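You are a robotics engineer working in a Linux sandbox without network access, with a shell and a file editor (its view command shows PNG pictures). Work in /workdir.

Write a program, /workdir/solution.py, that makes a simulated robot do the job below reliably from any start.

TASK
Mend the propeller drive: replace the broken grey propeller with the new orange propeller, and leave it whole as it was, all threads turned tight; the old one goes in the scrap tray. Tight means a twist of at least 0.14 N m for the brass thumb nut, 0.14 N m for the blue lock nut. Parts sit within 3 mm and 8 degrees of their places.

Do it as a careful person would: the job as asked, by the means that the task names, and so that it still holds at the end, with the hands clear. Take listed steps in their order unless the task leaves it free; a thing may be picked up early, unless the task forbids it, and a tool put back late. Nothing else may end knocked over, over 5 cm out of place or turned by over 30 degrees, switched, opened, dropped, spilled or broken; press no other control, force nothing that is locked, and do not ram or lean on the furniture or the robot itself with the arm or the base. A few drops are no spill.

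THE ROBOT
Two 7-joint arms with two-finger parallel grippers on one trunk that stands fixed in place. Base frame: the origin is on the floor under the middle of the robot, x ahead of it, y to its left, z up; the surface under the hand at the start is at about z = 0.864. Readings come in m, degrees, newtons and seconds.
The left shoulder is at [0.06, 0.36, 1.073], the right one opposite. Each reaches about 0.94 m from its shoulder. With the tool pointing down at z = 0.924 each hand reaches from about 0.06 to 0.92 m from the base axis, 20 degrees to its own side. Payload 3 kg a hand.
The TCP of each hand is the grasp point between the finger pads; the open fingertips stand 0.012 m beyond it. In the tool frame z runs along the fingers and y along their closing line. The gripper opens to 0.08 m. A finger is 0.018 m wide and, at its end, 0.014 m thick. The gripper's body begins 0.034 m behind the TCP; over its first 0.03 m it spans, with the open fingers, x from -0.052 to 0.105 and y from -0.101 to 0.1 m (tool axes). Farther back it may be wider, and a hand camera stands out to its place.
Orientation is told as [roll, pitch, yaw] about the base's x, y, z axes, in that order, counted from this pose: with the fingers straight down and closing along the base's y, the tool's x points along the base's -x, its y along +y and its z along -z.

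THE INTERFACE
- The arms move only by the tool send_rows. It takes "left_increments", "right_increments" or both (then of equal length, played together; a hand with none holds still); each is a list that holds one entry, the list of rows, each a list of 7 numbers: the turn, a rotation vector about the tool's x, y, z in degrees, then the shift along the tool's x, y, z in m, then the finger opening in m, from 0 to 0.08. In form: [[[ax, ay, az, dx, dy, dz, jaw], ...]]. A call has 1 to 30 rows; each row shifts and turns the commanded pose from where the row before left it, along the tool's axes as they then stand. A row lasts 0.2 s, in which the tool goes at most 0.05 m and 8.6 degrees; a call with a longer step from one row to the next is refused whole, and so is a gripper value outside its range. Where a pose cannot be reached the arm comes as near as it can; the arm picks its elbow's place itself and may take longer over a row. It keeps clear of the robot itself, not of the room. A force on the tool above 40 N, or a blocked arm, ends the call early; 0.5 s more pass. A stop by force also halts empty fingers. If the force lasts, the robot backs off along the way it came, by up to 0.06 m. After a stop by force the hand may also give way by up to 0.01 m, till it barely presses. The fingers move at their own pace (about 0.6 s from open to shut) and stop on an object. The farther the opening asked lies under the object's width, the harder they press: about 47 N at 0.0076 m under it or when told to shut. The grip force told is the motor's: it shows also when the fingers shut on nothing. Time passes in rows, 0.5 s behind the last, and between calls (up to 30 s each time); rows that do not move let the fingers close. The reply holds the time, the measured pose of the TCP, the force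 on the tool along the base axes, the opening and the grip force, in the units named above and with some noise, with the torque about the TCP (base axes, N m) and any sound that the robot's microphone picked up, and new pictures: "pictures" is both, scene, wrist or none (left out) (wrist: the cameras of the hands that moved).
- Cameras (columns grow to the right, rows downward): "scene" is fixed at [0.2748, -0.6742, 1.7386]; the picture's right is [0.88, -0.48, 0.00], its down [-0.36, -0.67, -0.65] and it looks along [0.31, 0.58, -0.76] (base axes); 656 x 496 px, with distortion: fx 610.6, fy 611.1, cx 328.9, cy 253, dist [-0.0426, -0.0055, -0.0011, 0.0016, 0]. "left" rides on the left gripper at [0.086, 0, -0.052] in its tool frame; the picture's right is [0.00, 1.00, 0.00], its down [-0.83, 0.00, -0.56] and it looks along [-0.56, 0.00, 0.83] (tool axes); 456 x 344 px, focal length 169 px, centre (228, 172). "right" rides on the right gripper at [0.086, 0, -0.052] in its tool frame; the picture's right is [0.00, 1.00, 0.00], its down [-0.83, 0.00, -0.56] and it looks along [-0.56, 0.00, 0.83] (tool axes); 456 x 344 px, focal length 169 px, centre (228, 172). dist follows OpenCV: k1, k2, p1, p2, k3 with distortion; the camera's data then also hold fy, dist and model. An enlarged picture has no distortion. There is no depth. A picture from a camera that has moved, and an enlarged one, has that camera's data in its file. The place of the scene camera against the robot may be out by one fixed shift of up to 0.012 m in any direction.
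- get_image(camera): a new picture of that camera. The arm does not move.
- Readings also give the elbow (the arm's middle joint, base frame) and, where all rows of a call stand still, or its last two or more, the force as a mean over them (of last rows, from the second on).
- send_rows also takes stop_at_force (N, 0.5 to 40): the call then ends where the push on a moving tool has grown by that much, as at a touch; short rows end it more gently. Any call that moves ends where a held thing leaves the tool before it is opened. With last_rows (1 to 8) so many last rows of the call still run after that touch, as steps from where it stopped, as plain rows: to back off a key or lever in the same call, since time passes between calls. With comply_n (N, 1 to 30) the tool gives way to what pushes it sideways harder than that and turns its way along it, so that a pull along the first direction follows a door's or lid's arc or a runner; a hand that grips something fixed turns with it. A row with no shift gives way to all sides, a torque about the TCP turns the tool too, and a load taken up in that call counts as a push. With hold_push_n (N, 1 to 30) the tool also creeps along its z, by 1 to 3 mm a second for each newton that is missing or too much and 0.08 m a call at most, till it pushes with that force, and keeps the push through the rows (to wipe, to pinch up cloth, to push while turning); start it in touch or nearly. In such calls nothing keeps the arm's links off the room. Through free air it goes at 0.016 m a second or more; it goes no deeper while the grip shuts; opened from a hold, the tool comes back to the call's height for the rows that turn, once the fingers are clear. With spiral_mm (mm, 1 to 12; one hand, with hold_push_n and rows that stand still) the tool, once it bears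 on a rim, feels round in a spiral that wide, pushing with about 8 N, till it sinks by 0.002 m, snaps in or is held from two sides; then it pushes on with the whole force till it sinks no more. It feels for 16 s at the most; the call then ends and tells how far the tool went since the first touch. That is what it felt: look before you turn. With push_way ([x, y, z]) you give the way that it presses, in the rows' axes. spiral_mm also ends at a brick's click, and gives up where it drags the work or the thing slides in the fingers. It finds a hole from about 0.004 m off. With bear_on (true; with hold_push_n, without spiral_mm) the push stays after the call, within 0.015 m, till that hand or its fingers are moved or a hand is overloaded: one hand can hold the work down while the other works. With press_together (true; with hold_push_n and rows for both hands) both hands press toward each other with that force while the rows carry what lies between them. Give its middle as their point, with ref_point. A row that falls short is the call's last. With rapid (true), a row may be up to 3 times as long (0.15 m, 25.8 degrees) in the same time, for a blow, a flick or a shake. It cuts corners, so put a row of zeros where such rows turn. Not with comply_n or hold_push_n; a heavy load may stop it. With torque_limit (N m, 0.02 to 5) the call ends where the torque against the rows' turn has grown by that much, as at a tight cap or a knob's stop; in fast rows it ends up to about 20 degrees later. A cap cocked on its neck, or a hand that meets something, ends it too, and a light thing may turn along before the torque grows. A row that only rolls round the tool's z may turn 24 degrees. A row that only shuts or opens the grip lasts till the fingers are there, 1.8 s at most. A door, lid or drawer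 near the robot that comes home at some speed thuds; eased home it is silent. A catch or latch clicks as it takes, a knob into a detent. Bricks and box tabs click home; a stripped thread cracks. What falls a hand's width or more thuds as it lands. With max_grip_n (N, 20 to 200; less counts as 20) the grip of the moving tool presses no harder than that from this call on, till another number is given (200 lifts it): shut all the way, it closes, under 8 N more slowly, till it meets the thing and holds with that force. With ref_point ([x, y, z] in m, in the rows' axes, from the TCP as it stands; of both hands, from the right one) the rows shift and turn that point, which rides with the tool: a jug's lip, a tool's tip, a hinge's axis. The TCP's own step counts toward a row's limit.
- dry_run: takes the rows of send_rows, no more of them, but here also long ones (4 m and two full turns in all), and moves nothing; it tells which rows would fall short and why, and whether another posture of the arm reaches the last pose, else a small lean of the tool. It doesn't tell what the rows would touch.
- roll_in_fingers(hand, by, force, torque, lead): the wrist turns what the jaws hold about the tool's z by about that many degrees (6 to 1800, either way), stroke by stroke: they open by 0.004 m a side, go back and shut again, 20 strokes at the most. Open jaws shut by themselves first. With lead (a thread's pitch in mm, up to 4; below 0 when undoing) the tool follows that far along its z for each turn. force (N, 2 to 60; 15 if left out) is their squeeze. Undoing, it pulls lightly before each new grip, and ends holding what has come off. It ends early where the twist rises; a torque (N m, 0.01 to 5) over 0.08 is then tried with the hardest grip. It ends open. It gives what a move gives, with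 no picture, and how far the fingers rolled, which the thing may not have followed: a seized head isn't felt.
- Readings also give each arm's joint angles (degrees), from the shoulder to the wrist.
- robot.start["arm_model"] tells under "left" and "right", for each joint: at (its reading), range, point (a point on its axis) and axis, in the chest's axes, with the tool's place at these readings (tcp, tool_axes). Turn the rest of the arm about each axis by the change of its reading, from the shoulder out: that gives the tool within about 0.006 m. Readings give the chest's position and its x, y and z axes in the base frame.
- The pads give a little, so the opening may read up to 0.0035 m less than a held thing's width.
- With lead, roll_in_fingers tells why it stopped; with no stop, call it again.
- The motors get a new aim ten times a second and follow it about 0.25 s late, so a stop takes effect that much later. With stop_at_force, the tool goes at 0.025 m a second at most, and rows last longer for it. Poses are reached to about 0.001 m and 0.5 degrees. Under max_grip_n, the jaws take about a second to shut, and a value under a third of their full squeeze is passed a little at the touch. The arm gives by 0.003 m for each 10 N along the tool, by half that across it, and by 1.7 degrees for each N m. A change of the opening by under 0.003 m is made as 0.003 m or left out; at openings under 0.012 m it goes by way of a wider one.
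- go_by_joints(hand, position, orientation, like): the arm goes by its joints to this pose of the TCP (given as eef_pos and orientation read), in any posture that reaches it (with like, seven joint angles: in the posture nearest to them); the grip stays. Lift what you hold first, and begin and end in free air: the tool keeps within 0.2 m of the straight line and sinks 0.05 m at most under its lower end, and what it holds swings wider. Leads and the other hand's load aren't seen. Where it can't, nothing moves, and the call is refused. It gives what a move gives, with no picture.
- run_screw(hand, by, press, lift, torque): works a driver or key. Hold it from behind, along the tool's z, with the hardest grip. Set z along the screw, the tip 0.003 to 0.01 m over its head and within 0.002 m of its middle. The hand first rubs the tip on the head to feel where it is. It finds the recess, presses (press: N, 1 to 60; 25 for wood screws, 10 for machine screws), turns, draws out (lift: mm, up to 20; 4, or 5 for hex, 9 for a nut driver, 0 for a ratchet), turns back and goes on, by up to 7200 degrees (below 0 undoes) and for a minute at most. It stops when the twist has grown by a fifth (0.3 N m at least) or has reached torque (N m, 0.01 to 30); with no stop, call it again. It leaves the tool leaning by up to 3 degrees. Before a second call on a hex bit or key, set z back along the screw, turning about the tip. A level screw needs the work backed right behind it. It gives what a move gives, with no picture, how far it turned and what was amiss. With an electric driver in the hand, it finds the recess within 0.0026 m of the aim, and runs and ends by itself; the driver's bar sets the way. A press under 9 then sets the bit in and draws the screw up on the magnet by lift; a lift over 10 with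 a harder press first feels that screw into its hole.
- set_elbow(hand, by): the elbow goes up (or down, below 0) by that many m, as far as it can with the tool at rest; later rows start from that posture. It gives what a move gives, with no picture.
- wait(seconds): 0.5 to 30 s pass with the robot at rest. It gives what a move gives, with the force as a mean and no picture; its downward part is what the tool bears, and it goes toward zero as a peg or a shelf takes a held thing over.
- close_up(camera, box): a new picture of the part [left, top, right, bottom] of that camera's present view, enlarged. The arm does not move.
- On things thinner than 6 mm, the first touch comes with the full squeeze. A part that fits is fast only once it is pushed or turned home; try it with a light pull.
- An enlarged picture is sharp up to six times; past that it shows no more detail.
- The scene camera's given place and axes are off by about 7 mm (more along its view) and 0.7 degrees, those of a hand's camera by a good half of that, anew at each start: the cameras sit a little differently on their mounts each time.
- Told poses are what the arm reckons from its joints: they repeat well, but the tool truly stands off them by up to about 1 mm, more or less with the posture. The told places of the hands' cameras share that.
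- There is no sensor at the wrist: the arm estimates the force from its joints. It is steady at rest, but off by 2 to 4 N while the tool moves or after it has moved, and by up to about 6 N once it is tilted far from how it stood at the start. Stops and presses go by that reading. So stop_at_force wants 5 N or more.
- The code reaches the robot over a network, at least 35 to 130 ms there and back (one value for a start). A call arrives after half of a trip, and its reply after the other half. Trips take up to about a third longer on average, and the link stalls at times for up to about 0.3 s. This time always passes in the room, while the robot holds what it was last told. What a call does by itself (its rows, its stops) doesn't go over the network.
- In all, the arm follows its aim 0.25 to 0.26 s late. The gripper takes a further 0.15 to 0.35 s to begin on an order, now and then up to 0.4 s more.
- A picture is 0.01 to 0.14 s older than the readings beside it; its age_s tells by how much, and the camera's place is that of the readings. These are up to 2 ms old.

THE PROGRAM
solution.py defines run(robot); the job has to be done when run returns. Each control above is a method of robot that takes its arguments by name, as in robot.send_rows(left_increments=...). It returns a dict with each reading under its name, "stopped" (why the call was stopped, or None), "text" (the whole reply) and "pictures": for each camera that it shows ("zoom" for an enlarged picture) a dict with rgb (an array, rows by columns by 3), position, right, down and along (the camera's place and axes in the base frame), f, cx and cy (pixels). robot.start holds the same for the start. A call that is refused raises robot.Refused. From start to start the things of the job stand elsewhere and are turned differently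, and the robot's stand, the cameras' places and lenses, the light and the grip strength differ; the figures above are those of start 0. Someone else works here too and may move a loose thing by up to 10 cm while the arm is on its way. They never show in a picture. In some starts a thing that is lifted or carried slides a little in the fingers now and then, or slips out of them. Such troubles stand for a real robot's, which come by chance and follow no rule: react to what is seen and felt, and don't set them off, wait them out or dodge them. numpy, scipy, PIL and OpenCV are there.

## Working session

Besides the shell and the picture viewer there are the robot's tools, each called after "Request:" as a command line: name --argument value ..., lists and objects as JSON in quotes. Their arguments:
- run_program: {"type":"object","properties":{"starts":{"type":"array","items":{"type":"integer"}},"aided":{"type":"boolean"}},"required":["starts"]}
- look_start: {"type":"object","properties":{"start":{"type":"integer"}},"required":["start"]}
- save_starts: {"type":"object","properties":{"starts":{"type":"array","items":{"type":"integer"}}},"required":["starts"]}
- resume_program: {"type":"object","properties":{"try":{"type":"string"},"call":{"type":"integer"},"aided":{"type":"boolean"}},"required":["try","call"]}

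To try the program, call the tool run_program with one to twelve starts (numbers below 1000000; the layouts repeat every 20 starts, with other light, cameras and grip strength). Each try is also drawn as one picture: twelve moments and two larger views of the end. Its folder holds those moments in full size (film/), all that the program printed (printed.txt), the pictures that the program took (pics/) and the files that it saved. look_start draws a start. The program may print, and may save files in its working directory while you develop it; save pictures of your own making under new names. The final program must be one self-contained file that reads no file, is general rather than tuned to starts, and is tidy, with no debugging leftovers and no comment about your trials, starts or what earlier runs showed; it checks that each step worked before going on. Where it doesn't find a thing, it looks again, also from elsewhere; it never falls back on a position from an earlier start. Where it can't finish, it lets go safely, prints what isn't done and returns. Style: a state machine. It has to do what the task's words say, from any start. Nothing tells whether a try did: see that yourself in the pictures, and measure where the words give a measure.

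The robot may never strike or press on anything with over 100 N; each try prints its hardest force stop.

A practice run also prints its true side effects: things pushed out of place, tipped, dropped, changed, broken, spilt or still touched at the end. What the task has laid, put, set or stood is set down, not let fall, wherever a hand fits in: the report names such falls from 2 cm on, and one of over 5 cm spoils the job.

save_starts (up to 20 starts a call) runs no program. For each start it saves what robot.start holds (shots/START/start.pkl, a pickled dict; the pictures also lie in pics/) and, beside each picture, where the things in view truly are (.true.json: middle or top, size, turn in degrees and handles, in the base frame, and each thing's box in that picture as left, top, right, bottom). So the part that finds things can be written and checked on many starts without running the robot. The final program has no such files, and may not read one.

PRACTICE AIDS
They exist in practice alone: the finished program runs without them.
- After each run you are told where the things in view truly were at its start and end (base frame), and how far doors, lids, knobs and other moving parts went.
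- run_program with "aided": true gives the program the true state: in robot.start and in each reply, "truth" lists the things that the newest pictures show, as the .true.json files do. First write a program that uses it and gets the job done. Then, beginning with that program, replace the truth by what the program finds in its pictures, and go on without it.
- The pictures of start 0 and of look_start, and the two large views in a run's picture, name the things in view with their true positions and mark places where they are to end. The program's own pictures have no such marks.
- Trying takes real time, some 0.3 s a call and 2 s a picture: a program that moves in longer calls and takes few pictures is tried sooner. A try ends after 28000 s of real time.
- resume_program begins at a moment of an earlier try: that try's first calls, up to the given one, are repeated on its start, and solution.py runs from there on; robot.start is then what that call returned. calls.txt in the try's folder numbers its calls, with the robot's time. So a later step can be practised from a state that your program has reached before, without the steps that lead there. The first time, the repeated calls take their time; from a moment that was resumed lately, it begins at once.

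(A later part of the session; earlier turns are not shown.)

```bash
cd /workdir && sed -n 1,420p src/c_job.py
```

```text
# --------------------------------------------------------------------------------------- the job

SHAFT_TIP = 0.043        # heights over the backplate
TRAVEL = 0.105
CONE_GRIP = CONE_HEIGHTS[-1] - PALM
PITCH = 0.00125
THREAD = 6 * PITCH       # how far a nut is screwed on
TIGHT = 0.17             # N m, with a margin over what is asked
TRAY_FLOOR = BENCH + 0.004
MAX_SETBACKS = 6         # in one step


class Part:
    """A part of the drive: its build, how it is gripped, and what is known of its whereabouts."""

    def __init__(self, name, shape, foot, thickness, hang, widths, opening):
        self.name, self.shape = name, shape
        self.foot, self.thickness = foot, thickness   # of its seat, over the backplate
        self.hang = hang                              # from the TCP down to its foot, when held
        self.widths, self.opening = widths, opening   # of the fingers: on it, and clear of it
        self.seated_top = None                        # as felt before it was taken off
        self.place, self.angle = None, 0.0            # off the drive


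class State(Enum):
    SURVEY = auto()
    MEASURE = auto()
    NEXT_STEP = auto()
    TAKE_OFF = auto()
    PICK_UP = auto()
    PARK = auto()
    SCRAP = auto()
    MOUNT = auto()
    SEAT = auto()
    RECOVER = auto()
    GIVE_UP = auto()
    CLEAR = auto()
    DONE = auto()


class Job:
    """The state machine. Each state is the method of its name, which returns the next state."""

    def __init__(self, robot):
        self.robot = robot
        self.arms = [Arm(robot, 'left'), Arm(robot, 'right')]
        self.cone = Part('spinner cone', CONE_SHAPE, 0, 0.074, CONE_GRIP, (0.036, 0.061), WIDE_OPEN)
        self.blue = Part('blue lock nut', ring_shape(0.0118, 0.011, BLUE), 0.028, 0.011, 0.0135,
                         (0.019, 0.0247), 0.040)
        self.brass = Part('brass thumb nut', ring_shape(0.0133, 0.011, BRASS), 0.017, 0.011, 0.0135,
                          (0.022, 0.0277), 0.042)
        self.washer = Part('washer', ring_shape(0.0135, 0.005, GREY), 0.012, 0.005, 0.0132,
                           (0.022, 0.0274), 0.042)
        self.old = Part('old propeller', OLD_SHAPE, 0, 0.012, 0.0138, (0.024, 0.031), 0.042)
        self.new = Part('new propeller', NEW_SHAPE, 0, 0.012, 0.0145, (0.024, 0.031), 0.044)
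        self.nuts, self.propellers = (self.blue, self.brass), (self.old, self.new)
        kept = [self.cone, self.blue, self.brass, self.washer]
        self.steps = ([(part, State.PARK) for part in kept]
                      + [(self.old, State.SCRAP), (self.new, State.MOUNT)]
                      + [(part, State.MOUNT) for part in reversed(kept)])
        self.part = self.goal = self.arm = None   # of the step at hand
        self.worker = self.fetcher = None         # the arms by the tray and by the new propeller
        self.tray = self.bench = self.blades = None
        self.plate = PLATE
        self.setbacks = 0

    def run(self, state=State.SURVEY):
        while state is not State.DONE:
            try:
                state = getattr(self, state.name.lower())()
            except (Setback, self.robot.Refused) as setback:
                print(f'{state.name}: {setback}')
                state = self.after_setback(state, setback)

    def after_setback(self, state, setback):
        self.setbacks += 1
        if isinstance(setback, Slipped):
            self.arm.load = None
        if state in (State.GIVE_UP, State.CLEAR):
            return State.CLEAR if state is State.GIVE_UP else State.DONE
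        if self.setbacks > MAX_SETBACKS:
            return State.GIVE_UP
        return State.RECOVER if self.part else State.SURVEY

    # States

    def survey(self):
        """Find the drive, the tray and the new propeller; each new attempt looks from elsewhere."""
        x, y, height = [(0.52, 0.26, 0.36), (0.58, 0.32, 0.32), (0.46, 0.2, 0.42)][self.setbacks % 3]
        for arm in self.arms:
            arm.travel((x, y * arm.sign), BENCH + height, 0, WIDE_OPEN)
        views = {arm: arm.look() for arm in self.arms}
        drive = locate(list(views.values()), DRIVE_SHAPE, at((0.7, 0), PLATE), (0.22, 0.4))
        if drive.colour < 0.3:
            raise Setback('the drive is not in sight')
        for arm in self.arms:
            arm.shaft = drive.place

        def sight(shape, height, name):
            found = {arm: locate([view], shape, at((0.7, 0.33 * arm.sign), height), (0.2, 0.33))
                     for arm, view in views.items()}
            best = max(found.values(), key=lambda match: match.colour + 2 * match.edges)
            if best.colour < 0.4 or best.edges < 0.28:
                raise Setback(f'the {name} is not in sight')
            return best, self.arms[0] if best.place[1] > drive.place[1] else self.arms[1]

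        self.tray, self.worker = sight(TRAY_SHAPE, BENCH, 'scrap tray')
        found, self.fetcher = sight(NEW_SHAPE, STAND, self.new.name)
        self.new.place, self.new.angle = found.place, found.angle
        self.bench = bare_bench(views[self.worker])
        return State.MEASURE

    def measure(self):
        """Each hand looks at the cone from two sides, which gives the shaft and its camera's error."""
        for arm in dict.fromkeys([self.fetcher, self.worker]):
            self.use(arm)
            sights = self.look_from_both_sides(CONE_SHAPE, arm.shaft)
            if not sights:
                raise Setback('the cone is not seen from close by')
            arm.shaft = at(np.mean([found.place for found, _, _ in sights], 0), PLATE)
            error = np.mean([axes.T @ (found.place - arm.shaft) for found, _, axes in sights], 0)
            arm.lens_shift = arm.lens_shift - error
        arm.turn_to(0)
        view = arm.look(arm.shaft, 0.11)
        found = locate([view], BLADES_SHAPE, arm.shaft, (0, 0))
        if found.colour < 0.4 or found.edges < 0.35:
            raise Setback('the old propeller is not in sight')
        self.blades = self.old.angle = whole_blade([view], found)
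        return State.NEXT_STEP

    def next_step(self):
        if self.part:
            self.steps.pop(0)
        if not self.steps:
            self.part = None
            print('The propeller is replaced.')
            return State.CLEAR
        self.part, self.goal = self.steps[0]
        self.setbacks = 0
        self.use(self.fetcher if self.part is self.new else self.worker)
        if self.part is self.new and self.fetcher is not self.worker:
            self.centre_on_shaft(self.plate + SHAFT_TIP - 0.004, 0.022)
        return State.PICK_UP if self.goal is State.MOUNT else State.TAKE_OFF

    def take_off(self):
        arm, part = self.arm, self.part
        top = self.feel_top()
        if part.seated_top is None:
            if abs(top - self.plate - part.foot - part.thickness) > (0.008 if part is self.cone else 0.003):
                raise Setback(f'the {part.name} is not felt in its seat')
            part.seated_top = top
            if part in (self.cone, self.blue):
                self.plate = top - part.foot - part.thickness
        height = top - part.thickness + part.hang
        if part is self.blue:
            self.centre_on_shaft(height, part.opening)
        if part is not self.cone:
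            arm.go(at(arm.shaft, top + FINGERTIPS + 0.003), jaw=part.opening)
            arm.send(shift_row(part.opening))
            arm.go(at(arm.shaft, height), step=0.008)
        if part in self.nuts:
            self.unscrew()
        else:
            arm.grip(part)
        arm.go(at(arm.shaft, arm.aim[2] + 0.014), step=0.002 if part is self.cone else 0.005)
        arm.go(at(arm.shaft, self.plate + SHAFT_TIP + part.hang + 0.018), step=0.01)
        return self.goal

    def pick_up(self):
        arm, part = self.arm, self.part
        self.hover_over_part()
        yaw = arm.yaw_along(part.angle, part.place)
        first_yaw, cramped = yaw, False
        if part not in self.propellers:
            first_yaw = yaw + 90 * arm.sign
            cramped = min(self.room(y) for y in np.linspace(first_yaw, yaw, 7)) < 0.004
            if cramped:
                first_yaw = yaw = max(arm.middle_yaw(part.place) + np.arange(-130, 131, 10), key=self.room)
        arm.lean = 5.0 if part is self.new else 0.0
        height = part.place[2] + part.hang + (0.004 if part is self.cone else 0)
        target = at(part.place - (part.hang - part.thickness / 2) * tool_axes(yaw, arm.lean)[:, 2], height)
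        arm.arrive(at(target, arm.aim[2]), first_yaw, part.opening + (0 if part is self.cone else 0.004))
        if arm.feel_down(height, step=0.005) and arm.position[2] > height + 0.006:
            raise Setback(f'the hand met something on its way to the {part.name}')
        if first_yaw != yaw:
            arm.squeeze(20)
            arm.release(part.opening)
            arm.turn_to(yaw)
        if part is self.cone:
            arm.feel_down(height - 0.010)
        arm.grip(part)
        arm.go(at(arm.aim, arm.aim[2] + 0.025), step=0.007)
        arm.lean *= 0.7
        return State.PARK if cramped else self.goal

    def park(self):
        """Stand the held part on a bare place of the bench."""
        arm, part = self.arm, self.part
        yaw = arm.yaw_along(90, arm.aim) if part in (self.cone, *self.propellers) else 0
        for _ in range(3):
            spot = self.choose_spot()
            arm.travel(spot, self.plate + TRAVEL, yaw)
            places, bare = bare_bench(arm.look())
            if bare[np.argmin(np.linalg.norm(places - spot, axis=1))] > 0.03:
                break
            self.bench[1][np.linalg.norm(places - spot, axis=1) < 0.05] = 0
        else:
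            raise Setback('no bare place is found on the bench')
        arm.arrive(at(spot, BENCH + part.hang + 0.022))
        if not arm.feel_down(BENCH + part.hang - 0.008):
            raise Setback('the bench is not felt')
        arm.release(part.opening)
        part.place, part.angle = spot, yaw
        self.hover_over_part()
        return State.NEXT_STEP if self.goal is State.PARK else State.PICK_UP

    def scrap(self):
        """Lay the old propeller in the tray."""
        arm, part = self.arm, self.part
        whole_side = np.sign(np.cos(np.radians(part.angle - arm.yaw)))
        for _ in range(4):
            across = arm.yaw_along(self.tray.angle, self.tray.place) + 90 * arm.sign
            arm.travel(self.tray.place, self.plate + TRAVEL, across)
            found = locate([arm.look()], TRAY_SHAPE, self.tray.place, (0.15, 0.15))
            if found.colour < 0.4 or found.edges < 0.25:
                self.tray = self.tray._replace(place=self.tray.place + (0.03, 0.04 * arm.sign, 0))
                continue
            self.tray = found
            yaw = arm.yaw_along(found.angle, found.place)
            hub = found.place - 0.018 * whole_side * heading(yaw)
            arm.arrive(at(hub, self.plate + TRAVEL), yaw)
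            arm.arrive(at(hub, BENCH + 0.09))
            again = locate([arm.look()], TRAY_SHAPE, found.place, (0.06, 0.06), found.angle)
            moved = again.place - found.place
            if abs(moved @ heading(yaw)) > 0.03 or abs(moved @ heading(yaw + 90)) > 0.01:
                continue
            arm.arrive(at(hub, TRAY_FLOOR + part.hang + 0.03), step=0.02)
            if arm.feel_down(TRAY_FLOOR + part.hang - 0.008) and arm.position[2] < TRAY_FLOOR + part.hang + 0.012:
                arm.release(part.opening)
                arm.go(at(hub, BENCH + 0.09), step=0.02)
                part.place = at(hub, TRAY_FLOOR)
                return State.NEXT_STEP
        part.angle = arm.yaw + 90 * (1 - whole_side)
        raise Setback('the floor of the tray is not found')

    def mount(self):
        """Lower the held part over the shaft and let go once it cannot fall off."""
        arm, part = self.arm, self.part
        yaw = arm.yaw_along(self.blades, arm.shaft)
        arm.travel(arm.shaft, self.plate + TRAVEL, yaw)
        if part in self.nuts:
            yaw = arm.middle_yaw(arm.shaft) + STROKE / 2
        target = arm.shaft - (part.hang - part.thickness / 2) * tool_axes(yaw, arm.lean)[:, 2]
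        seated = self.plate + part.foot + part.hang
        on_tip = self.plate + SHAFT_TIP + part.hang
        arm.arrive(at(target, min(on_tip + 0.014, arm.aim[2])), yaw, step=0.02)
        if part is self.cone:
            arm.arrive(at(target, seated + 0.028), step=0.008)
        arm.feel_down(seated - 0.005, step=0.003, force=6)
        if part is not self.cone and not self.is_on_shaft():
            arm.send(shift_row(0) * 5, hold_push_n=8, spiral_mm=5)
            arm.feel_down(seated - 0.005, step=0.003, force=6)
            if not self.is_on_shaft():
                raise Setback(f'the {part.name} does not go onto the shaft')
        if part in self.nuts:
            arm.send(shift_row(0, 0.002) + roll_rows(0, STROKE))
        if part is self.cone:
            self.snap_cone()
        arm.release(part.opening)
        part.place = None
        arm.go(at(arm.aim, arm.aim[2] + 0.02), step=0.01)
        arm.lean = 0.0
        return State.SEAT

    def seat(self):
        """Feel whether the part on the shaft is home, and bring it there if it is not."""
        arm, part = self.arm, self.part
        home = self.old.seated_top if part is self.new else part.seated_top
        tight = part not in self.nuts
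        for _ in range(4):
            top = self.feel_top()
            if top < home - 0.003:
                raise Setback(f'the {part.name} is not on the shaft')
            if top < home + (0.0025 if part is self.new else 0.0012) and tight:
                return State.NEXT_STEP
            if part is self.cone:
                arm.grip(part)
                self.snap_cone()
            else:
                arm.go(at(arm.shaft, top + FINGERTIPS + 0.003), jaw=part.opening)
                arm.send(shift_row(part.opening))
                arm.go(at(arm.shaft, top - part.thickness + part.hang), step=0.008)
                if part in self.nuts:
                    tight = self.screw_down(top - home)
                else:
                    arm.grip(part)
                    self.twist_down()
            arm.release(part.opening)
            arm.go(at(arm.shaft, arm.aim[2] + 0.02), step=0.01)
        raise Setback(f'the {part.name} does not go home')

    def recover(self):
        """Find out where the part is now, and take the step up from there."""
        arm, part = self.arm, self.part
        if arm.load:
            arm.go(at(arm.aim, max(arm.aim[2], self.plate + TRAVEL)), step=0.008)
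            return State.PARK
        arm.lean = 0.0
        arm.release(part.opening)
        arm.go(at(arm.aim, max(arm.aim[2], self.plate + TRAVEL)), step=0.02)
        if np.linalg.norm((arm.aim - arm.shaft)[:2]) < 0.03:
            if self.feel_top() > self.plate + part.foot + part.thickness - 0.003:
                return State.SEAT if self.goal is State.MOUNT else State.TAKE_OFF
        part.place = at(arm.aim, BENCH)
        self.search()
        return State.PICK_UP

    def give_up(self):
        """Set down what is held, and tell what is left to do."""
        verbs = {State.PARK: 'take off', State.SCRAP: 'scrap', State.MOUNT: 'fit'}
        print('Not done: ' + '; '.join(f'{verbs[goal]} the {part.name}' for part, goal in self.steps))
        arm = self.arm
        if arm and arm.load:
            arm.travel(self.choose_spot(), self.plate + TRAVEL)
            arm.feel_down(BENCH + FINGERTIPS, step=0.005)
            arm.release(arm.load.opening)
        return State.CLEAR

    def clear(self):
        for arm in self.arms:
            self.rest(arm)
        return State.DONE

    # Arms

    def rest(self, arm):
        arm.lean = 0.0
        arm.go(at(arm.aim, max(arm.aim[2], self.plate + TRAVEL + 0.02)), step=0.025)
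        arm.go(at((0.5, 0.34 * arm.sign), BENCH + 0.36), 0)

    def use(self, arm):
        if self.arm and self.arm is not arm:
            self.rest(self.arm)
        self.arm = arm

    # Finding things

    def look_from_both_sides(self, shape, place):
        """Two opposite close views of a thing, in which the camera's errors cancel; none if it is gone."""
        arm, sights = self.arm, []
        arm.travel(place, place[2] + 0.13, 0)
        for yaw in (0, -180 * arm.sign):
            if yaw:
                arm.arrive(at(place, arm.aim[2]), yaw)
            view = arm.look(place + shape.face.mean(0), 0.062)
            found = locate([view], shape, place, (0.024, 0.024), free_depth=True)
            if found.colour < 0.2 or found.edges < 0.35:
                return []
            sights.append((found, view, arm.axes))
        return sights

    def hover_over_part(self):
        """Bring the hand right over the loose part and see exactly where that lies now."""
        arm, part = self.arm, self.part
        for _ in range(6):
            if np.linalg.norm((arm.aim - part.place)[:2]) > 0.05:
                yaw = 0 if part in self.propellers else arm.yaw_along(part.angle, part.place)
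                arm.travel(part.place, self.plate + TRAVEL, yaw, part.opening)
            expected = part.place
            steady = self.see_propeller() if part in self.propellers else self.see_round_part()
            if steady and np.linalg.norm((part.place - expected)[:2]) < 0.012:
                return
        raise Setback(f'the {part.name} is not found from close by')

    def see_propeller(self):
        """Update the loose propeller's place from two views; tells whether these agree."""
        arm, part = self.arm, self.part
        sights = self.look_from_both_sides(part.shape, part.place)
        if not sights:
            self.search()
            return False
        (first, _, _), (second, _, _) = sights
        middle = part.shape.face.mean(0)
        place, gap = crossing([view.origin for _, view, _ in sights], [first.place + middle, second.place + middle])
        turn = wrap(second.angle - first.angle, 180)
        part.place = at(place, np.clip(place[2] - middle[2], BENCH, STAND + 0.003))
        part.angle = first.angle + turn / 2
        if part is self.old:
            part.angle = whole_blade([arm.look()], first._replace(place=part.place))
        return gap < 0.003 and abs(turn) < 3 and abs(place[2] - middle[2] - part.place[2]) < 0.004

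    def see_round_part(self):
        """Update the place of the cone or of a ring; tells whether it was seen well."""
        arm, part = self.arm, self.part
        arm.arrive(at(part.place, part.place[2] + 0.105), arm.yaw_along(part.angle, part.place), step=0.025)
        view = arm.look(part.place + part.shape.face.mean(0), 0.07 if part is self.cone else 0.05)
        found = locate([view], part.shape, part.place, (0.03, 0.03), free_depth=part is self.cone)
        if found.colour < 0.4 or found.edges < 0.4:
            self.search()
            return False
        part.place = at(found.place, part.place[2])
        if part is not self.cone:
            return True
        angle, clearness = slot_angle(view, found.place)
        turn = wrap(angle - part.angle, 180) if clearness > 0.4 else 60
        part.angle += turn
        return abs(turn) < 4

    def search(self):
        """Look over the bench for the part, from above its last place and from around that."""
        arm, part = self.arm, self.part
        for dx, dy in [(0, 0), (-0.05, 0.16), (-0.05, -0.16), (0.04, 0.32), (0.04, -0.32)]:
            x = np.clip(part.place[0] + dx - 0.04, 0.52, 0.7)
            y = arm.sign * np.clip(arm.sign * part.place[1] + dy, -0.04, 0.7)
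            arm.travel((x, y), BENCH + 0.27, 0, WIDE_OPEN)
            found = locate([arm.look()], part.shape, at((0.73, y), BENCH), (0.2, 0.22))
            if found.colour > 0.4 and found.edges > 0.4:
                part.place = found.place
```

```bash
cd /workdir && sed -n '421,$p' src/c_job.py; cat src/z_dev.py; cat build.sh show.sh
```

```text
                if part in self.propellers:
                    part.angle = found.angle
                return
        raise Setback(f'the {part.name} is nowhere in sight')

    def choose_spot(self):
        """A bare place in easy reach that leaves the hand room by the drive and the other parts."""
        places, bare = self.bench

        def distance(place):
            return np.linalg.norm((places - place)[:, :2], axis=1)

        from_drive = distance(self.arm.shaft)
        lack = (np.maximum((0.6 if self.part is self.cone else 0.28) - from_drive, 0)
                + 4 * np.maximum(distance(self.arm.shoulder) - 0.72, 0)
                + 4 * np.maximum(0.66 - places[:, 0], 0)
                + 8 * np.maximum((0.08 if self.part is self.cone else 0.06) - bare, 0))
        for other in (self.cone, self.blue, self.brass, self.washer):
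            if other is not self.part and other.place is not None:
                gap = 0.22 if self.cone in (other, self.part) else 0.075
                lack += 2 * np.maximum(gap - distance(other.place), 0)
        return places[np.argmin(from_drive + 5 * lack)]

    def room(self, yaw):
        """The least gap between the hand, down at the loose part with this yaw, and other things."""
        arm, part = self.arm, self.part
        things = [(*arm.shaft[:2], 0.06, self.plate)]
        things += [(*(arm.shaft + r * heading(self.blades))[:2], 0.015, self.plate)
                   for r in np.arange(-0.12, 0.121, 0.03)]
        rim = Shape.place(rectangle(0.145, 0.05, 0, 80), np.array([[*self.tray.place, self.tray.angle]]))[0]
        things += [(x, y, 0.004, BENCH + 0.022) for x, y, _ in rim]
        things += [(*other.place[:2], other.widths[1] / 2, other.place[2] + other.thickness)
                   for other in (self.cone, self.blue, self.brass, self.washer)
                   if other is not part and other.place is not None]
        finger = part.opening / 2 + 0.008
        hand = [(0, y, 0.011, -FINGERTIPS) for y in (-finger, finger)]
        hand += [(0, y, 0.04, PALM) for y in (-0.065, -0.03, 0.03, 0.065)] + [(-0.07, 0, 0.04, PALM)]
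        things, hand = np.array(things), np.array(hand)
        discs = Shape.place(hand[:, :3] * (1, 1, 0), np.array([[*part.place, yaw]]))[0]
        gaps = np.linalg.norm(discs[:, None, :2] - things[:, :2], axis=2) - hand[:, 2:3] - things[:, 2]
        return gaps[things[:, 3] > part.place[2] + part.hang + hand[:, 3:] - 0.005].min()

    # Work at the shaft

    def over_shaft(self, yaw, jaw):
        arm = self.arm
        if np.linalg.norm((arm.aim - arm.shaft)[:2]) > 0.004:
            arm.travel(arm.shaft, self.plate + TRAVEL, yaw, jaw)
        else:
            arm.go(at(arm.shaft, arm.aim[2]), yaw, jaw)

    def feel_top(self):
        """Height of the top of what sits on the shaft: felt with the palm or the fingertips."""
        arm, part = self.arm, self.part
        reach = -PALM if part is self.cone else FINGERTIPS
        seated = self.plate + part.foot + part.thickness + reach
        yaw = arm.yaw_along(self.blades, arm.shaft)
        self.over_shaft(yaw, WIDE_OPEN if part is self.cone else 0.016)
        arm.send(shift_row(arm.jaw))
        start = seated + (0.008 if part.seated_top is None and part is not self.new else 0.016)
        if arm.aim[2] > start and self.setbacks == 0:
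            arm.arrive(at(arm.shaft, start), step=0.02)
        arm.feel_down(seated - 0.008)
        return arm.position[2] - reach

    def centre_on_shaft(self, height, opening):
        """Close the fingers on the shaft in two directions: they draw the hand onto its line."""
        arm = self.arm
        yaw = arm.yaw_along(self.blades, arm.shaft)
        self.over_shaft(yaw, arm.jaw)
        arm.go(at(arm.shaft, height + 0.013), jaw=opening, step=0.02)
        arm.send(shift_row(opening))
        for yaw in (yaw, yaw + 90 * arm.sign):
            arm.arrive(at(arm.shaft, height), yaw, step=0.008)
            if arm.squeeze(30) < 0.004:
                raise Setback('the shaft is not felt')
            closing = heading(yaw + 90)
            arm.shaft = arm.shaft + closing * ((arm.position - arm.shaft) @ closing)
            arm.release(opening)

    def is_on_shaft(self):
        """Whether the held part is far down the shaft, or at least stopped by it when nudged aside."""
        arm, nudge = self.arm, 0.002
        if arm.position[2] < self.plate + SHAFT_TIP + self.part.hang - 0.008:
            return True
        reached = []
        for shift in (nudge, -2 * nudge, nudge):
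            arm.send([[0, 0, 0, 0, shift, 0, 0]] + shift_row(0))
            reached.append(arm.position)
        return np.linalg.norm(reached[0] - reached[1]) < 1.2 * nudge

    def unscrew(self):
        """Undo the nut stroke by stroke, till a light pull lifts it."""
        arm, part = self.arm, self.part
        rise, pull = PITCH * STROKE / 360, 0.003
        arm.turn_to(arm.middle_yaw(arm.shaft) - STROKE / 2)
        for _ in range(14):
            arm.go(at(arm.shaft, arm.aim[2]))
            arm.grip(part)
            arm.send(roll_rows(0, -STROKE, -rise))
            before = arm.position[2]
            arm.send(shift_row(0, -pull) + shift_row(0))
            if arm.position[2] > before + 0.6 * pull:
                arm.turn_to(arm.yaw_along(self.blades, arm.shaft) + 90 * arm.sign)
                return
            arm.load = None
            clear = arm.read('width') + 0.008
            arm.send(shift_row(0, pull) + shift_row(clear) + roll_rows(clear, STROKE))
        raise Setback(f'the {part.name} does not come off')

    def screw_down(self, left):
        """Screw the nut down by this much and till the fingers slip; tells whether it is tight."""
        arm, part = self.arm, self.part
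        advance = PITCH * STROKE / 360
        seated = arm.aim[2] - max(left, 0)
        clear = part.widths[1] + 0.007
        for _ in range(int(np.ceil(min(max(left, 0), 2 * THREAD) / advance + 0.7))):
            arm.turn_to(arm.middle_yaw(arm.shaft) + STROKE / 2, clear)
            arm.grip(part)
            arm.send(roll_rows(0, STROKE, min(advance, arm.aim[2] - seated)))
            arm.release(clear)
        arm.go(at(arm.shaft, arm.aim[2]), arm.middle_yaw(arm.shaft) + 60)
        arm.reply = self.robot.roll_in_fingers(hand=arm.side, by=60, force=15, torque=TIGHT, lead=1000 * PITCH)
        arm.aim_as_measured()
        return 'rose to the torque' in (arm.reply['stopped'] or '')

    def twist_down(self):
        """Press the held part down lightly and turn it to and fro, so that it finds its way."""
        self.arm.send(roll_rows(0, 21, step=3) + roll_rows(0, -42, step=3) + roll_rows(0, 21, step=3),
                      hold_push_n=6)

    def snap_cone(self):
        """Push the held cone down till it snaps onto the backplate."""
        arm = self.arm
        home = self.cone.seated_top - PALM
        if arm.position[2] > home + 0.009:
            self.twist_down()
        for _ in range(14):
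            arm.send(shift_row(0, 0.002))
            if 'snap' in arm.reply['text'] or arm.read('contact_force')[2] > 28:
                break
        arm.go(at(arm.aim, arm.position[2] + 0.001), step=0.004)


def run(robot):
    Job(robot).run()


# ---- development harness
import pickle, sys, traceback
DEV = dict(save=True)
_log = open('log.txt', 'w')
def log(*a):
    print(*a, file=_log); _log.flush()
def _things(r):
    t = r.get('truth')
    if isinstance(t, dict): t = t.get('things', t)
    return t or []
SHORT = {'new orange propeller': 'new', 'spinner cone': 'cone', 'broken grey propeller': 'old', 'blue lock nut': 'blue', 'brass thumb nut': 'brass', 'propeller washer': 'washer', 'scrap tray': 'tray', 'propeller leaflet': 'leaf'}
class Spy:
    def __init__(s, robot):
        s._r = robot; s.n = 0; s.known = {}; s.pics = 0; s.state = ''
    def __getattr__(s, name):
        f = getattr(s._r, name)
        if name in ('start', 'Refused'): return f
        def call(**kw):
            s.n += 1
            r = f(**kw)
            h = kw.get('hand') or kw.get('camera') or ('left' if 'left_increments' in kw else 'right')
            if name in ('get_image', 'close_up'):
                s.pics += 1; p = list(r['pictures'].values())[0]; nm = 'p%03d_%s' % (s.pics, s.state)
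                if DEV['save']: pickle.dump({'pic': p, 'truth': r.get('truth')}, open(nm + '.pkl', 'wb'))
                log('  #%d %s %s %s' % (s.n, name, h, nm))
            else:
                rows = kw.get(h + '_increments'); o = {k: v for k, v in kw.items() if 'increments' not in k}
                extra = [x for x in r['text'].split('\n') if not x.startswith(('t:', 'left_', 'right_', 'chest', 'left joints allow', 'right joints allow'))]
                extra = [x.replace('; the commanded pose now lies on the row\'s line, as far along as the tool got', '').replace('the force on the tool changed by as much as was asked', 'TOUCH') for x in extra]
                log('  #%d t%.0f %s %s n%d p%s o%s F%s w%.4f g%.0f J%.0f %s %s' % (s.n, r['t'], name[:4], h[0], len(rows[0]) if rows else 0, r[h + '_eef_pos'], r[h + '_orientation'], r[h + '_contact_force'], r[h + '_width'], r[h + '_grasp_force'], r[h + '_joint angles'][6], o or '', extra or ''))
            for a in _things(r):
                k = SHORT.get(a['name'])
                if k and 'centre' in a:
                    v = (a['centre'], a.get('yaw'), a.get('tilt'))
                    if s.known.get(k) != v: s.known[k] = v; log('        TRUE', k, *v)
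            return r
        return call
_locate, _slot = locate, slot_angle
def locate(views, shape, centre, reach, *a, **k):
    m = _locate(views, shape, centre, reach, *a, **k)
    name = [n for n, v in globals().items() if v is shape and n.endswith('SHAPE')] or ['ring%s' % (shape.contrast,)]
    log('     LOCATE', name[0], np.round(m.place, 4), 'ang %.1f col %.2f edge %.2f' % (m.angle, m.colour, m.edges))
    return m
def slot_angle(*a):
    r = _slot(*a); log('     SLOT %.1f %.2f' % r); return r
def _wrap_state(name):
    f = getattr(Job, name)
    def g(self):
        self.robot.state = name + ('_' + self.part.name.split()[0] if self.part else '')
        log('STATE', name, self.part and self.part.name, 'call', self.robot.n); snapshot(self, name)
        try: return f(self)
        except Setback as e: log('SETBACK', e); raise
    setattr(Job, name, g)
for _s in State:
    if _s is not State.DONE: _wrap_state(_s.name.lower())
_feel_top = Job.feel_top
def _ft(self):
    z = _feel_top(self); log('     TOP %s %.4f seated %s shaft %s' % (self.part.name, z, self.part.seated_top, np.round(self.arm.shaft, 4))); return z
Job.feel_top = _ft
def run(robot):
    spy = Spy(robot); job = Job(spy)
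    try: job.run()
    except Exception: log(traceback.format_exc()); raise
    finally: pickle.dump(SNAPS, open('states.pkl', 'wb'))
    log('lens', [np.round(a.lens_shift * 1000, 1) for a in job.arms])
SNAPS = {}
_PARTS = ['cone', 'blue', 'brass', 'washer', 'old', 'new']
def _enc(job, v):
    if isinstance(v, Part): return ('@part', [n for n in _PARTS if getattr(job, n) is v][0])
    if isinstance(v, Arm): return ('@arm', job.arms.index(v))
    if isinstance(v, State): return ('@state', v.name)
    if isinstance(v, Found): return ('@found', [_enc(job, x) for x in v])
    if isinstance(v, np.ndarray): return ('@array', v.tolist()) if v.size < 100 else ('@big', v.shape, v.astype(np.float16).tobytes())
    if isinstance(v, (list, tuple)): return ('@' + type(v).__name__, [_enc(job, x) for x in v])
    if isinstance(v, np.generic): return v.item()
    return v
def _dec(job, v):
    if not isinstance(v, tuple): return v
    t = v[0]
    if t == '@part': return getattr(job, v[1])
    if t == '@arm': return job.arms[v[1]]
    if t == '@state': return State[v[1]]
    if t == '@found': return Found(*[_dec(job, x) for x in v[1]])
    if t == '@array': return np.array(v[1])
    if t == '@big': return np.frombuffer(v[2], np.float16).astype(float).reshape(v[1])
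    return {'@list': list, '@tuple': tuple}[t](_dec(job, x) for x in v[1])
def snapshot(job, state):
    e = lambda o, skip: {k: _enc(job, v) for k, v in o.__dict__.items() if k not in skip}
    import zlib
    SNAPS[job.robot.n, state] = zlib.compress(pickle.dumps(dict(job=e(job, ['robot', 'arms'] + _PARTS), arms=[e(a, ['robot', 'reply']) for a in job.arms],
        parts={n: {k: _enc(job, v) for k, v in getattr(job, n).__dict__.items() if k in ('seated_top', 'place', 'angle', 'lying')} for n in _PARTS})))
def restore(robot, blob, call):
    import zlib, base64
    d = pickle.loads(zlib.decompress(base64.b64decode(blob)))
    spy = Spy(robot); spy.n = call
    init = Arm.__init__
    def bare(self, r, side): self.robot, self.side, self.reply = r, side, r.start
    Arm.__init__ = bare; job = Job(spy); Arm.__init__ = init
    for a, s in zip(job.arms, d['arms']): a.__dict__.update({k: _dec(job, v) for k, v in s.items()})
    job.__dict__.update({k: _dec(job, v) for k, v in d['job'].items()})
    for n, s in d['parts'].items(): getattr(job, n).__dict__.update({k: _dec(job, v) for k, v in s.items()})
    return job
def go_on(job, state):
    try: job.run(State[state.upper()])
    except Exception: log(traceback.format_exc()); raise
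    finally: pickle.dump(SNAPS, open('states.pkl', 'wb'))
#!/bin/bash
cd /workdir
cat src/a_vision.py src/b_arm.py src/c_job.py > final.py
if [ "$1" = final ]; then cp final.py solution.py; else cat final.py src/z_dev.py $2 > solution.py; fi
python3 -m py_compile solution.py && wc -l solution.py
#!/bin/bash
# show.sh run from to : compact log lines between call numbers
awk -v a=$2 -v b=$3 '{ if (match($0,/^  #[0-9]+/)) n=substr($0,4,RLENGTH-3)+0; if (n>=a && n<=b) print }' runs/$1/log.txt | sed -e 's/send //' -e "s/{'max_grip_n': 200}//" -e "s/{'stop_at_force': \([0-9]*\)}/S\1/" -e "s/stopped in row/row/" -e "s/ (left hand)//" -e "s/; the commanded pose is now the measured one//" -e 's/^ *//' -e 's/, /,/g' | cut -c1-${4:-190}
```

```bash
cd /workdir && ls runs && cat start0/pics/000_scene.png.json 2>/dev/null | head -30; ls start0/pics shots/0 shots/0/pics; cat dev.py; cat mont.py; nproc; free -g
```

```text
002_start1
003_start14
004_start14
005_start14
006_start14
007_start14
008_start14
009_start14
010_start14
011_start0
012_start0
013_start0
014_start1
014_start19
014_start2
014_start5
015_start15
015_start19
016_start2
016_start3
017_start3
018_start10
018_start11
018_start12
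018_start13
018_start16
018_start17
018_start18
018_start4
018_start6
018_start7
018_start8
018_start9
shots/0:
pics
start.pkl

shots/0/pics:
000_left.json
000_left.png
000_left.true.json
000_right.json
000_right.png
000_right.true.json
000_scene.json
000_scene.png
000_scene.true.json

start0/pics:
000_left.json
000_left.png
000_right.json
000_right.png
000_scene.json
000_scene.png
import pickle, numpy as np, cv2, glob
def load(p): return pickle.load(open(p if p.endswith('.pkl') else p+'.pkl','rb'))
def things(d):
    t=d['truth']
    if isinstance(t,dict): t=t.get('things',t)
    return t or []
def T(d,n):
    for a in things(d):
        if n in a['name']: return a
def proj(c,P):
    d=np.asarray(P,float)-c['position']; z=d@c['along']
    return np.stack([c['cx']+c['f']*(d@c['right'])/z, c['cy']+c['f']*(d@c['down'])/z],-1)
def plan(c,z,x0,x1,y0,y1,res,img=None):
    xs=np.arange(x1,x0,-res); ys=np.arange(y1,y0,-res)
    P=np.stack(np.broadcast_arrays(xs[:,None],ys[None,:],z),-1)
    uv=proj(c,P).astype(np.float32)-0.5
    return cv2.remap(c['rgb'] if img is None else img,uv[...,0],uv[...,1],cv2.INTER_LINEAR)
import sys, cv2, numpy as np, os
# mont.py out cols width files...
out, cols, W = sys.argv[1], int(sys.argv[2]), int(sys.argv[3])
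ims=[]
for f in sys.argv[4:]:
    im=cv2.imread(f)
    if im is None: print('missing',f); continue
    H=int(W*0.755); s=min(W/im.shape[1],H/im.shape[0])
    im=cv2.resize(im,None,fx=s,fy=s,interpolation=cv2.INTER_AREA if s<1 else cv2.INTER_CUBIC)
    c=np.zeros((H,W,3),np.uint8); c[:im.shape[0],:im.shape[1]]=im[:H,:W]
    cv2.putText(c,'/'.join(f.split('/')[-2:])[-34:],(3,14),0,0.45,(0,255,0),1); ims.append(c)
while len(ims)%cols: ims.append(np.zeros_like(ims[0]))
cv2.imwrite(out,np.vstack([np.hstack(ims[i:i+cols]) for i in range(0,len(ims),cols)]))
2
               total        used        free      shared  buff/cache   available
Mem:               3           0           3           0           0           3
Swap:              0           0           0
```

View /workdir/start0/pics/000_scene.png

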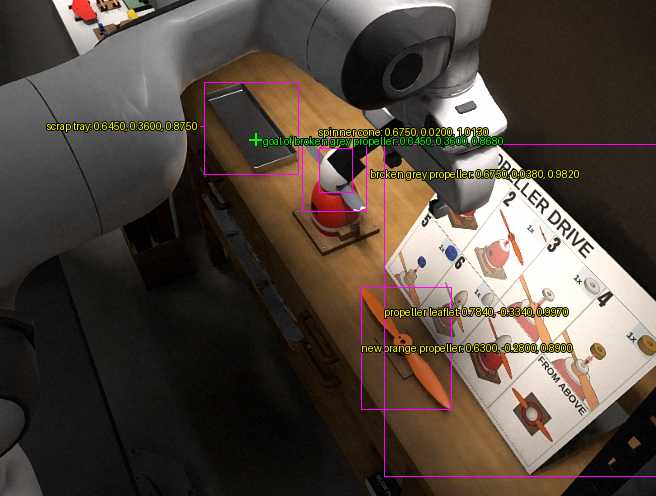

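View /workdir/start0/pics/000_left.png

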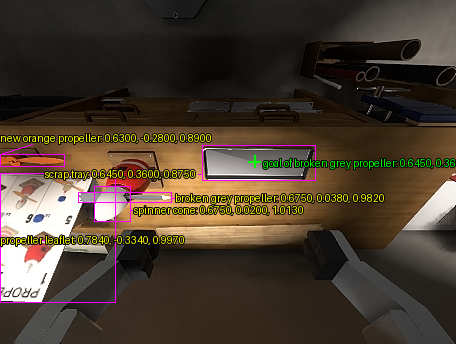

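```bash
cd /workdir && for r in runs/01[4-8]_*; do grep -H -B3 -A4 "SETBACK.*slipped" $r/log.txt | sed -e 's/runs\///' -e 's/\/log.txt//' -e 's/send //' -e 's/, /,/g' | cut -c1-175 | grep -v "STATE\|^--" ; done | head -90
```

```text
018_start11-  #295 t465 l n8 p[0.8134,0.3849,0.9725] o[0.1,-0.1,0.0] F[0.2,0.3,-0.4] w0.0000 g35 J-2  ['stopped in row 4 (left hand): the held thing left the tool; the command
018_start11-        TRUE washer [0.818,0.388,0.866] -32.0 0
018_start11:SETBACK the washer slipped out of the fingers
018_start11-  #296 t466 l n1 p[0.8134,0.385,0.9722] o[0.1,0.0,0.0] F[0.0,0.4,-0.3] w0.0420 g0 J-2  
018_start11-  #297 t468 l n6 p[0.8129,0.3847,1.0828] o[0.1,0.0,0.0] F[0.6,0.6,-0.9] w0.0420 g0 J-2  
018_start11-  #298 t470 l n3 p[0.8136,0.3846,1.1343] o[0.1,-0.1,0.0] F[1.2,-0.6,-0.8] w0.0420 g0 J-2  
018_start11-  #522 t814 l n8 p[0.7654,0.2084,1.0061] o[0.1,-0.1,-137.0] F[1.9,0.3,-2.1] w0.0000 g36 J-109  ['stopped in row 5 (left hand): the held thing left the tool; the co
018_start11-        TRUE brass [0.742,0.257,0.869] -30.0 180
018_start11:SETBACK the brass thumb nut slipped out of the fingers
018_start11-  #523 t815 l n1 p[0.7654,0.208,1.0065] o[0.1,-0.1,-137.1] F[2.0,0.0,-2.0] w0.0418 g0 J-109  
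018_start11-  #524 t817 l n4 p[0.7654,0.2091,1.0833] o[0.1,-0.1,-137.1] F[0.7,-1.1,-2.6] w0.0418 g0 J-111  
018_start11-  #525 t818 l n3 p[0.7655,0.2092,1.1334] o[0.1,-0.1,-137.1] F[0.4,0.0,0.1] w0.0418 g0 J-113  
018_start11-  #589 t918 l n8 p[0.7661,0.209,1.0002] o[0.0,-0.2,-137.1] F[1.5,0.2,-0.9] w0.0000 g36 J-107  ['stopped in row 5 (left hand): the held thing left the tool; the com
018_start11-        TRUE brass [0.767,0.206,0.869] 22.0 180
018_start11:SETBACK the brass thumb nut slipped out of the fingers
018_start11-  #590 t920 l n1 p[0.7661,0.2088,1.0005] o[0.1,-0.2,-137.1] F[1.8,-0.1,-0.9] w0.0422 g0 J-107  
018_start11-  #591 t922 l n5 p[0.7661,0.2087,1.0835] o[0.0,-0.2,-137.1] F[0.2,0.6,-0.3] w0.0422 g0 J-110  
018_start11-  #592 t923 l n3 p[0.7664,0.2092,1.133] o[0.1,-0.3,-137.1] F[1.1,0.8,-0.2] w0.0422 g0 J-111  
018_start11-  #1169 t1796 l n1 p[0.7655,0.2078,0.8775] o[-0.1,0.1,-136.9] F[0.6,-1.0,0.3] w0.0260 g47 J-100 {'max_grip_n': 200} 
018_start11-  #1170 t1798 l n4 p[0.7655,0.2078,0.9023] o[0.0,0.1,-136.9] F[0.5,1.8,-0.2] w0.0000 g35 J-100  ['stopped in row 4 (left hand): the held thing left the tool; the c
018_start11-        TRUE brass [0.765,0.207,0.869] -142.0 180
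018_start11:SETBACK the brass thumb nut slipped out of the fingers
018_start11-  #1171 t1799 l n1 p[0.7655,0.2078,0.9024] o[-0.1,0.1,-136.9] F[0.6,1.9,-0.4] w0.0418 g0 J-100  
018_start11-  #1172 t1802 l n10 p[0.7658,0.2079,1.0836] o[-0.1,0.0,-136.9] F[0.3,-0.6,-1.3] w0.0418 g0 J-106  
018_start11-  #1173 t1803 l n3 p[0.7659,0.208,1.1343] o[0.0,0.0,-136.9] F[0.2,0.3,0.0] w0.0418 g0 J-108  
018_start11-        TRUE brass [0.765,0.207,0.87] 125.0 180
018_start11-  #2024 t3093 l n4 p[0.7664,0.2083,0.9031] o[0.1,0.0,-137.3] F[0.0,0.2,-1.9] w0.0000 g36 J-101  ['stopped in row 4 (left hand): the held thing left the tool; the c
018_start11-        TRUE brass [0.765,0.206,0.869] 114.0 180
018_start11:SETBACK the brass thumb nut slipped out of the fingers
018_start11-  #2025 t3094 l n1 p[0.7664,0.2082,0.903] o[0.1,0.0,-137.3] F[0.0,0.2,-1.8] w0.0421 g0 J-101  
018_start11-  #2026 t3097 l n9 p[0.7666,0.2085,1.0832] o[0.1,0.0,-137.3] F[1.3,-0.8,0.1] w0.0421 g0 J-106  
018_start11-  #2027 t3098 l n3 p[0.7662,0.2085,1.1341] o[0.1,0.0,-137.4] F[-0.4,1.1,0.1] w0.0421 g0 J-109  
018_start11-  #2753 t4198 l n19 p[0.7662,0.2088,0.8776] o[0.1,0.2,-137.1] F[0.1,1.6,2.3] w0.0456 g0 J-100 {'stop_at_force': 5} 
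018_start11-  #2754 t4199 l n1 p[0.7662,0.2089,0.8775] o[0.1,0.3,-137.1] F[0.5,1.8,2.3] w0.0259 g47 J-100 {'max_grip_n': 200} 
018_start11-  #2755 t4201 l n4 p[0.766,0.2084,0.903] o[0.2,0.3,-137.1] F[-0.6,-0.5,-2.5] w0.0160 g0 J-101  ['stopped in row 4 (left hand): the held thing left the tool; the co
018_start11:SETBACK the brass thumb nut slipped out of the fingers
018_start11-  #2756 t4202 l n1 p[0.7661,0.2086,0.9028] o[0.2,0.3,-137.2] F[0.2,0.3,-1.5] w0.0425 g0 J-101  
018_start11-  #2757 t4204 l n9 p[0.7657,0.2085,1.0829] o[0.2,0.3,-137.2] F[1.1,1.5,-1.3] w0.0425 g0 J-106  
018_start11-  #2758 t4206 l n3 p[0.7658,0.2086,1.1338] o[0.2,0.2,-137.2] F[-0.6,0.3,-1.4] w0.0425 g0 J-108  
018_start11-  #3094 t4711 l n8 p[0.7655,0.2082,1.0068] o[0.2,0.0,-136.9] F[-0.3,-0.2,-1.1] w0.0000 g36 J-104  ['stopped in row 5 (left hand): the held thing left the tool; the
018_start11-        TRUE brass [0.798,0.176,0.869] 169.0 180
018_start11:SETBACK the brass thumb nut slipped out of the fingers
018_start11-  #3095 t4712 l n1 p[0.7653,0.2082,1.0069] o[0.1,0.0,-137.0] F[0.8,0.7,-0.4] w0.0422 g0 J-104  
018_start11-  #3096 t4714 l n4 p[0.7656,0.2089,1.0827] o[0.1,-0.1,-137.0] F[0.0,0.0,-1.4] w0.0422 g0 J-106  
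018_start11-  #3097 t4715 l n3 p[0.7654,0.2089,1.1338] o[0.1,-0.1,-137.0] F[-0.5,0.9,-1.8] w0.0422 g0 J-109  
018_start13-  #234 t356 l n2 p[0.6748,0.02,1.0821] o[0.0,0.2,-90.1] F[-0.8,-0.3,-1.2] w0.0255 g39 J-56  
018_start13-  #235 t358 l n4 p[0.6744,0.0199,1.082] o[-0.2,0.0,-0.6] F[-1.1,0.5,-1.3] w0.0255 g39 J30  
018_start13-  #236 t361 l n13 p[0.7544,0.4822,1.08] o[-0.3,0.2,-0.1] F[-1.0,0.1,-0.5] w0.0000 g31 J-12  ['heard: thud','stopped in row 13 (left hand): the held thing left the 
018_start13:SETBACK the washer slipped out of the fingers
018_start13-  #237 t362 l n1 p[0.7544,0.4817,1.0802] o[-0.3,0.2,-0.2] F[-0.9,-0.1,-0.6] w0.0426 g0 J-12  
018_start13-  #238 t363 l n1 p[0.7545,0.4816,1.0823] o[0.1,-0.2,-0.2] F[-1.1,-0.4,-1.8] w0.0426 g0 J-12  
018_start13-  #239 t364 l n3 p[0.7542,0.4816,1.134] o[0.1,-0.2,-0.1] F[-1.0,1.8,-2.1] w0.0426 g0 J-11  
018_start16-  #268 get_image left p036_park_old
018_start16-  #269 t385 l n12 p[0.6564,0.1002,1.0815] o[0.2,0.1,-90.1] F[-2.3,-1.5,1.9] w0.0000 g30 J-64  ['stopped in row 12 (left hand): the held thing left the tool; the co
018_start16-        TRUE old [0.598,0.091,0.911] -123.0 77
018_start16:SETBACK the old propeller slipped out of the fingers
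018_start16-  #270 t386 l n1 p[0.6564,0.1004,1.0815] o[0.2,0.1,-90.0] F[-2.3,-2.0,1.4] w0.0418 g0 J-64  
018_start16-        TRUE old [0.576,0.11,0.87] -131.0 180
018_start16-  #271 t387 l n1 p[0.6564,0.1004,1.0815] o[0.2,0.1,-90.0] F[-2.4,-2.0,1.4] w0.0418 g0 J-64  
018_start4-        TRUE new [0.63,-0.28,0.891] -90.0 2
018_start4-  #273 t407 r n4 p[0.6297,-0.2787,0.9254] o[-4.8,0.1,90.1] F[-1.2,0.1,-1.2] w0.0104 g0 J-86  ['stopped in row 4 (right hand): the held thing left the tool; the comm
018_start4-        TRUE new [0.631,-0.28,0.89] -89.0 0
018_start4:SETBACK the new propeller slipped out of the fingers
018_start4-  #274 t408 r n1 p[0.6297,-0.2786,0.9255] o[-4.8,0.1,90.1] F[-1.2,0.2,-1.2] w0.0435 g0 J-86  
018_start4-  #275 t410 r n8 p[0.6295,-0.2788,1.0818] o[0.0,-0.3,90.2] F[0.1,1.2,-1.6] w0.0435 g0 J-83  
018_start4-  #276 t411 r n3 p[0.6292,-0.2789,1.1342] o[0.0,-0.3,90.2] F[-0.6,1.8,-0.3] w0.0435 g0 J-83  
018_start4-        TRUE brass [0.761,0.187,0.87] -88.0 0
018_start4-  #685 t1022 l n4 p[0.7623,0.188,0.9027] o[0.0,0.0,-158.6] F[0.1,-1.0,-0.4] w0.0000 g34 J-121  ['stopped in row 4 (left hand): the held thing left the tool; the com
018_start4-        TRUE brass [0.762,0.186,0.869] -84.0 0
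018_start4:SETBACK the brass thumb nut slipped out of the fingers
018_start4-  #686 t1023 l n1 p[0.7623,0.1878,0.9027] o[0.0,0.0,-158.6] F[0.0,-1.1,-0.3] w0.0420 g0 J-121  
018_start4-  #687 t1025 l n9 p[0.7621,0.1876,1.0821] o[0.1,0.0,-158.6] F[-2.0,-0.8,0.8] w0.0420 g0 J-126  
018_start4-  #688 t1026 l n3 p[0.7621,0.1889,1.1343] o[0.1,0.0,-158.5] F[-1.0,-1.1,1.0] w0.0420 g0 J-129  
018_start4-  #787 t1168 l n8 p[0.7622,0.189,1.0048] o[-0.2,-0.1,-158.8] F[-0.5,-1.3,-1.5] w0.0000 g34 J-123  ['stopped in row 5 (left hand): the held thing left the tool; the 
018_start4-        TRUE brass [0.778,0.14,0.869] 51.0 180
018_start4:SETBACK the brass thumb nut slipped out of the fingers
018_start4-  #788 t1169 l n1 p[0.7622,0.1889,1.005] o[-0.2,0.0,-158.8] F[-0.4,-1.4,-1.1] w0.0417 g0 J-123  
018_start4-  #789 t1170 l n4 p[0.7616,0.1888,1.0817] o[0.0,0.0,-158.8] F[1.2,-0.9,-2.1] w0.0417 g0 J-126  
018_start4-  #790 t1172 l n3 p[0.7621,0.1892,1.1339] o[0.0,0.0,-158.8] F[-0.5,-1.3,-1.1] w0.0417 g0 J-128  
018_start4-  #885 t1312 l n1 p[0.7628,0.1883,0.8777] o[0.1,0.2,-158.9] F[-0.9,0.7,2.1] w0.0255 g46 J-120 {'max_grip_n': 200} 
018_start4-  #886 t1314 l n4 p[0.7628,0.1884,0.9021] o[0.1,0.2,-158.9] F[-1.3,-1.0,-0.4] w0.0000 g33 J-120  ['stopped in row 4 (left hand): the held thing left the tool; the c
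018_start4-        TRUE brass [0.763,0.184,0.869] 127.0 180
018_start4:SETBACK the brass thumb nut slipped out of the fingers
018_start4-  #887 t1315 l n1 p[0.7628,0.1883,0.9021] o[0.1,0.2,-158.9] F[-1.3,-1.0,-0.3] w0.0418 g0 J-120  
018_start4-  #888 t1317 l n9 p[0.7621,0.1883,1.0816] o[0.1,0.2,-158.9] F[0.3,-0.6,1.3] w0.0418 g0 J-125  
018_start4-  #889 t1318 l n3 p[0.7627,0.1889,1.1335] o[0.1,0.2,-158.9] F[-0.6,-2.1,0.3] w0.0418 g0 J-128  
018_start4-  #1022 t1512 l n8 p[0.7628,0.1898,0.9941] o[-0.2,0.0,-158.5] F[0.8,1.3,0.6] w0.0000 g35 J-122  ['stopped in row 5 (left hand): the held thing left the tool; the co
018_start4-        TRUE brass [0.747,0.22,0.878] -157.0 90
018_start4:SETBACK the brass thumb nut slipped out of the fingers
018_start4-  #1023 t1513 l n1 p[0.7626,0.1897,0.9942] o[-0.2,0.0,-158.5] F[0.9,1.1,0.7] w0.0420 g0 J-122  grep: runs/014_start1/log.txt: No such file or directory
grep: runs/014_start19/log.txt: No such file or directory
grep: runs/014_start2/log.txt: No such file or directory
grep: runs/014_start5/log.txt: No such file or directory
grep: runs/015_start15/log.txt: No such file or directory
grep: runs/015_start19/log.txt: No such file or directory
```

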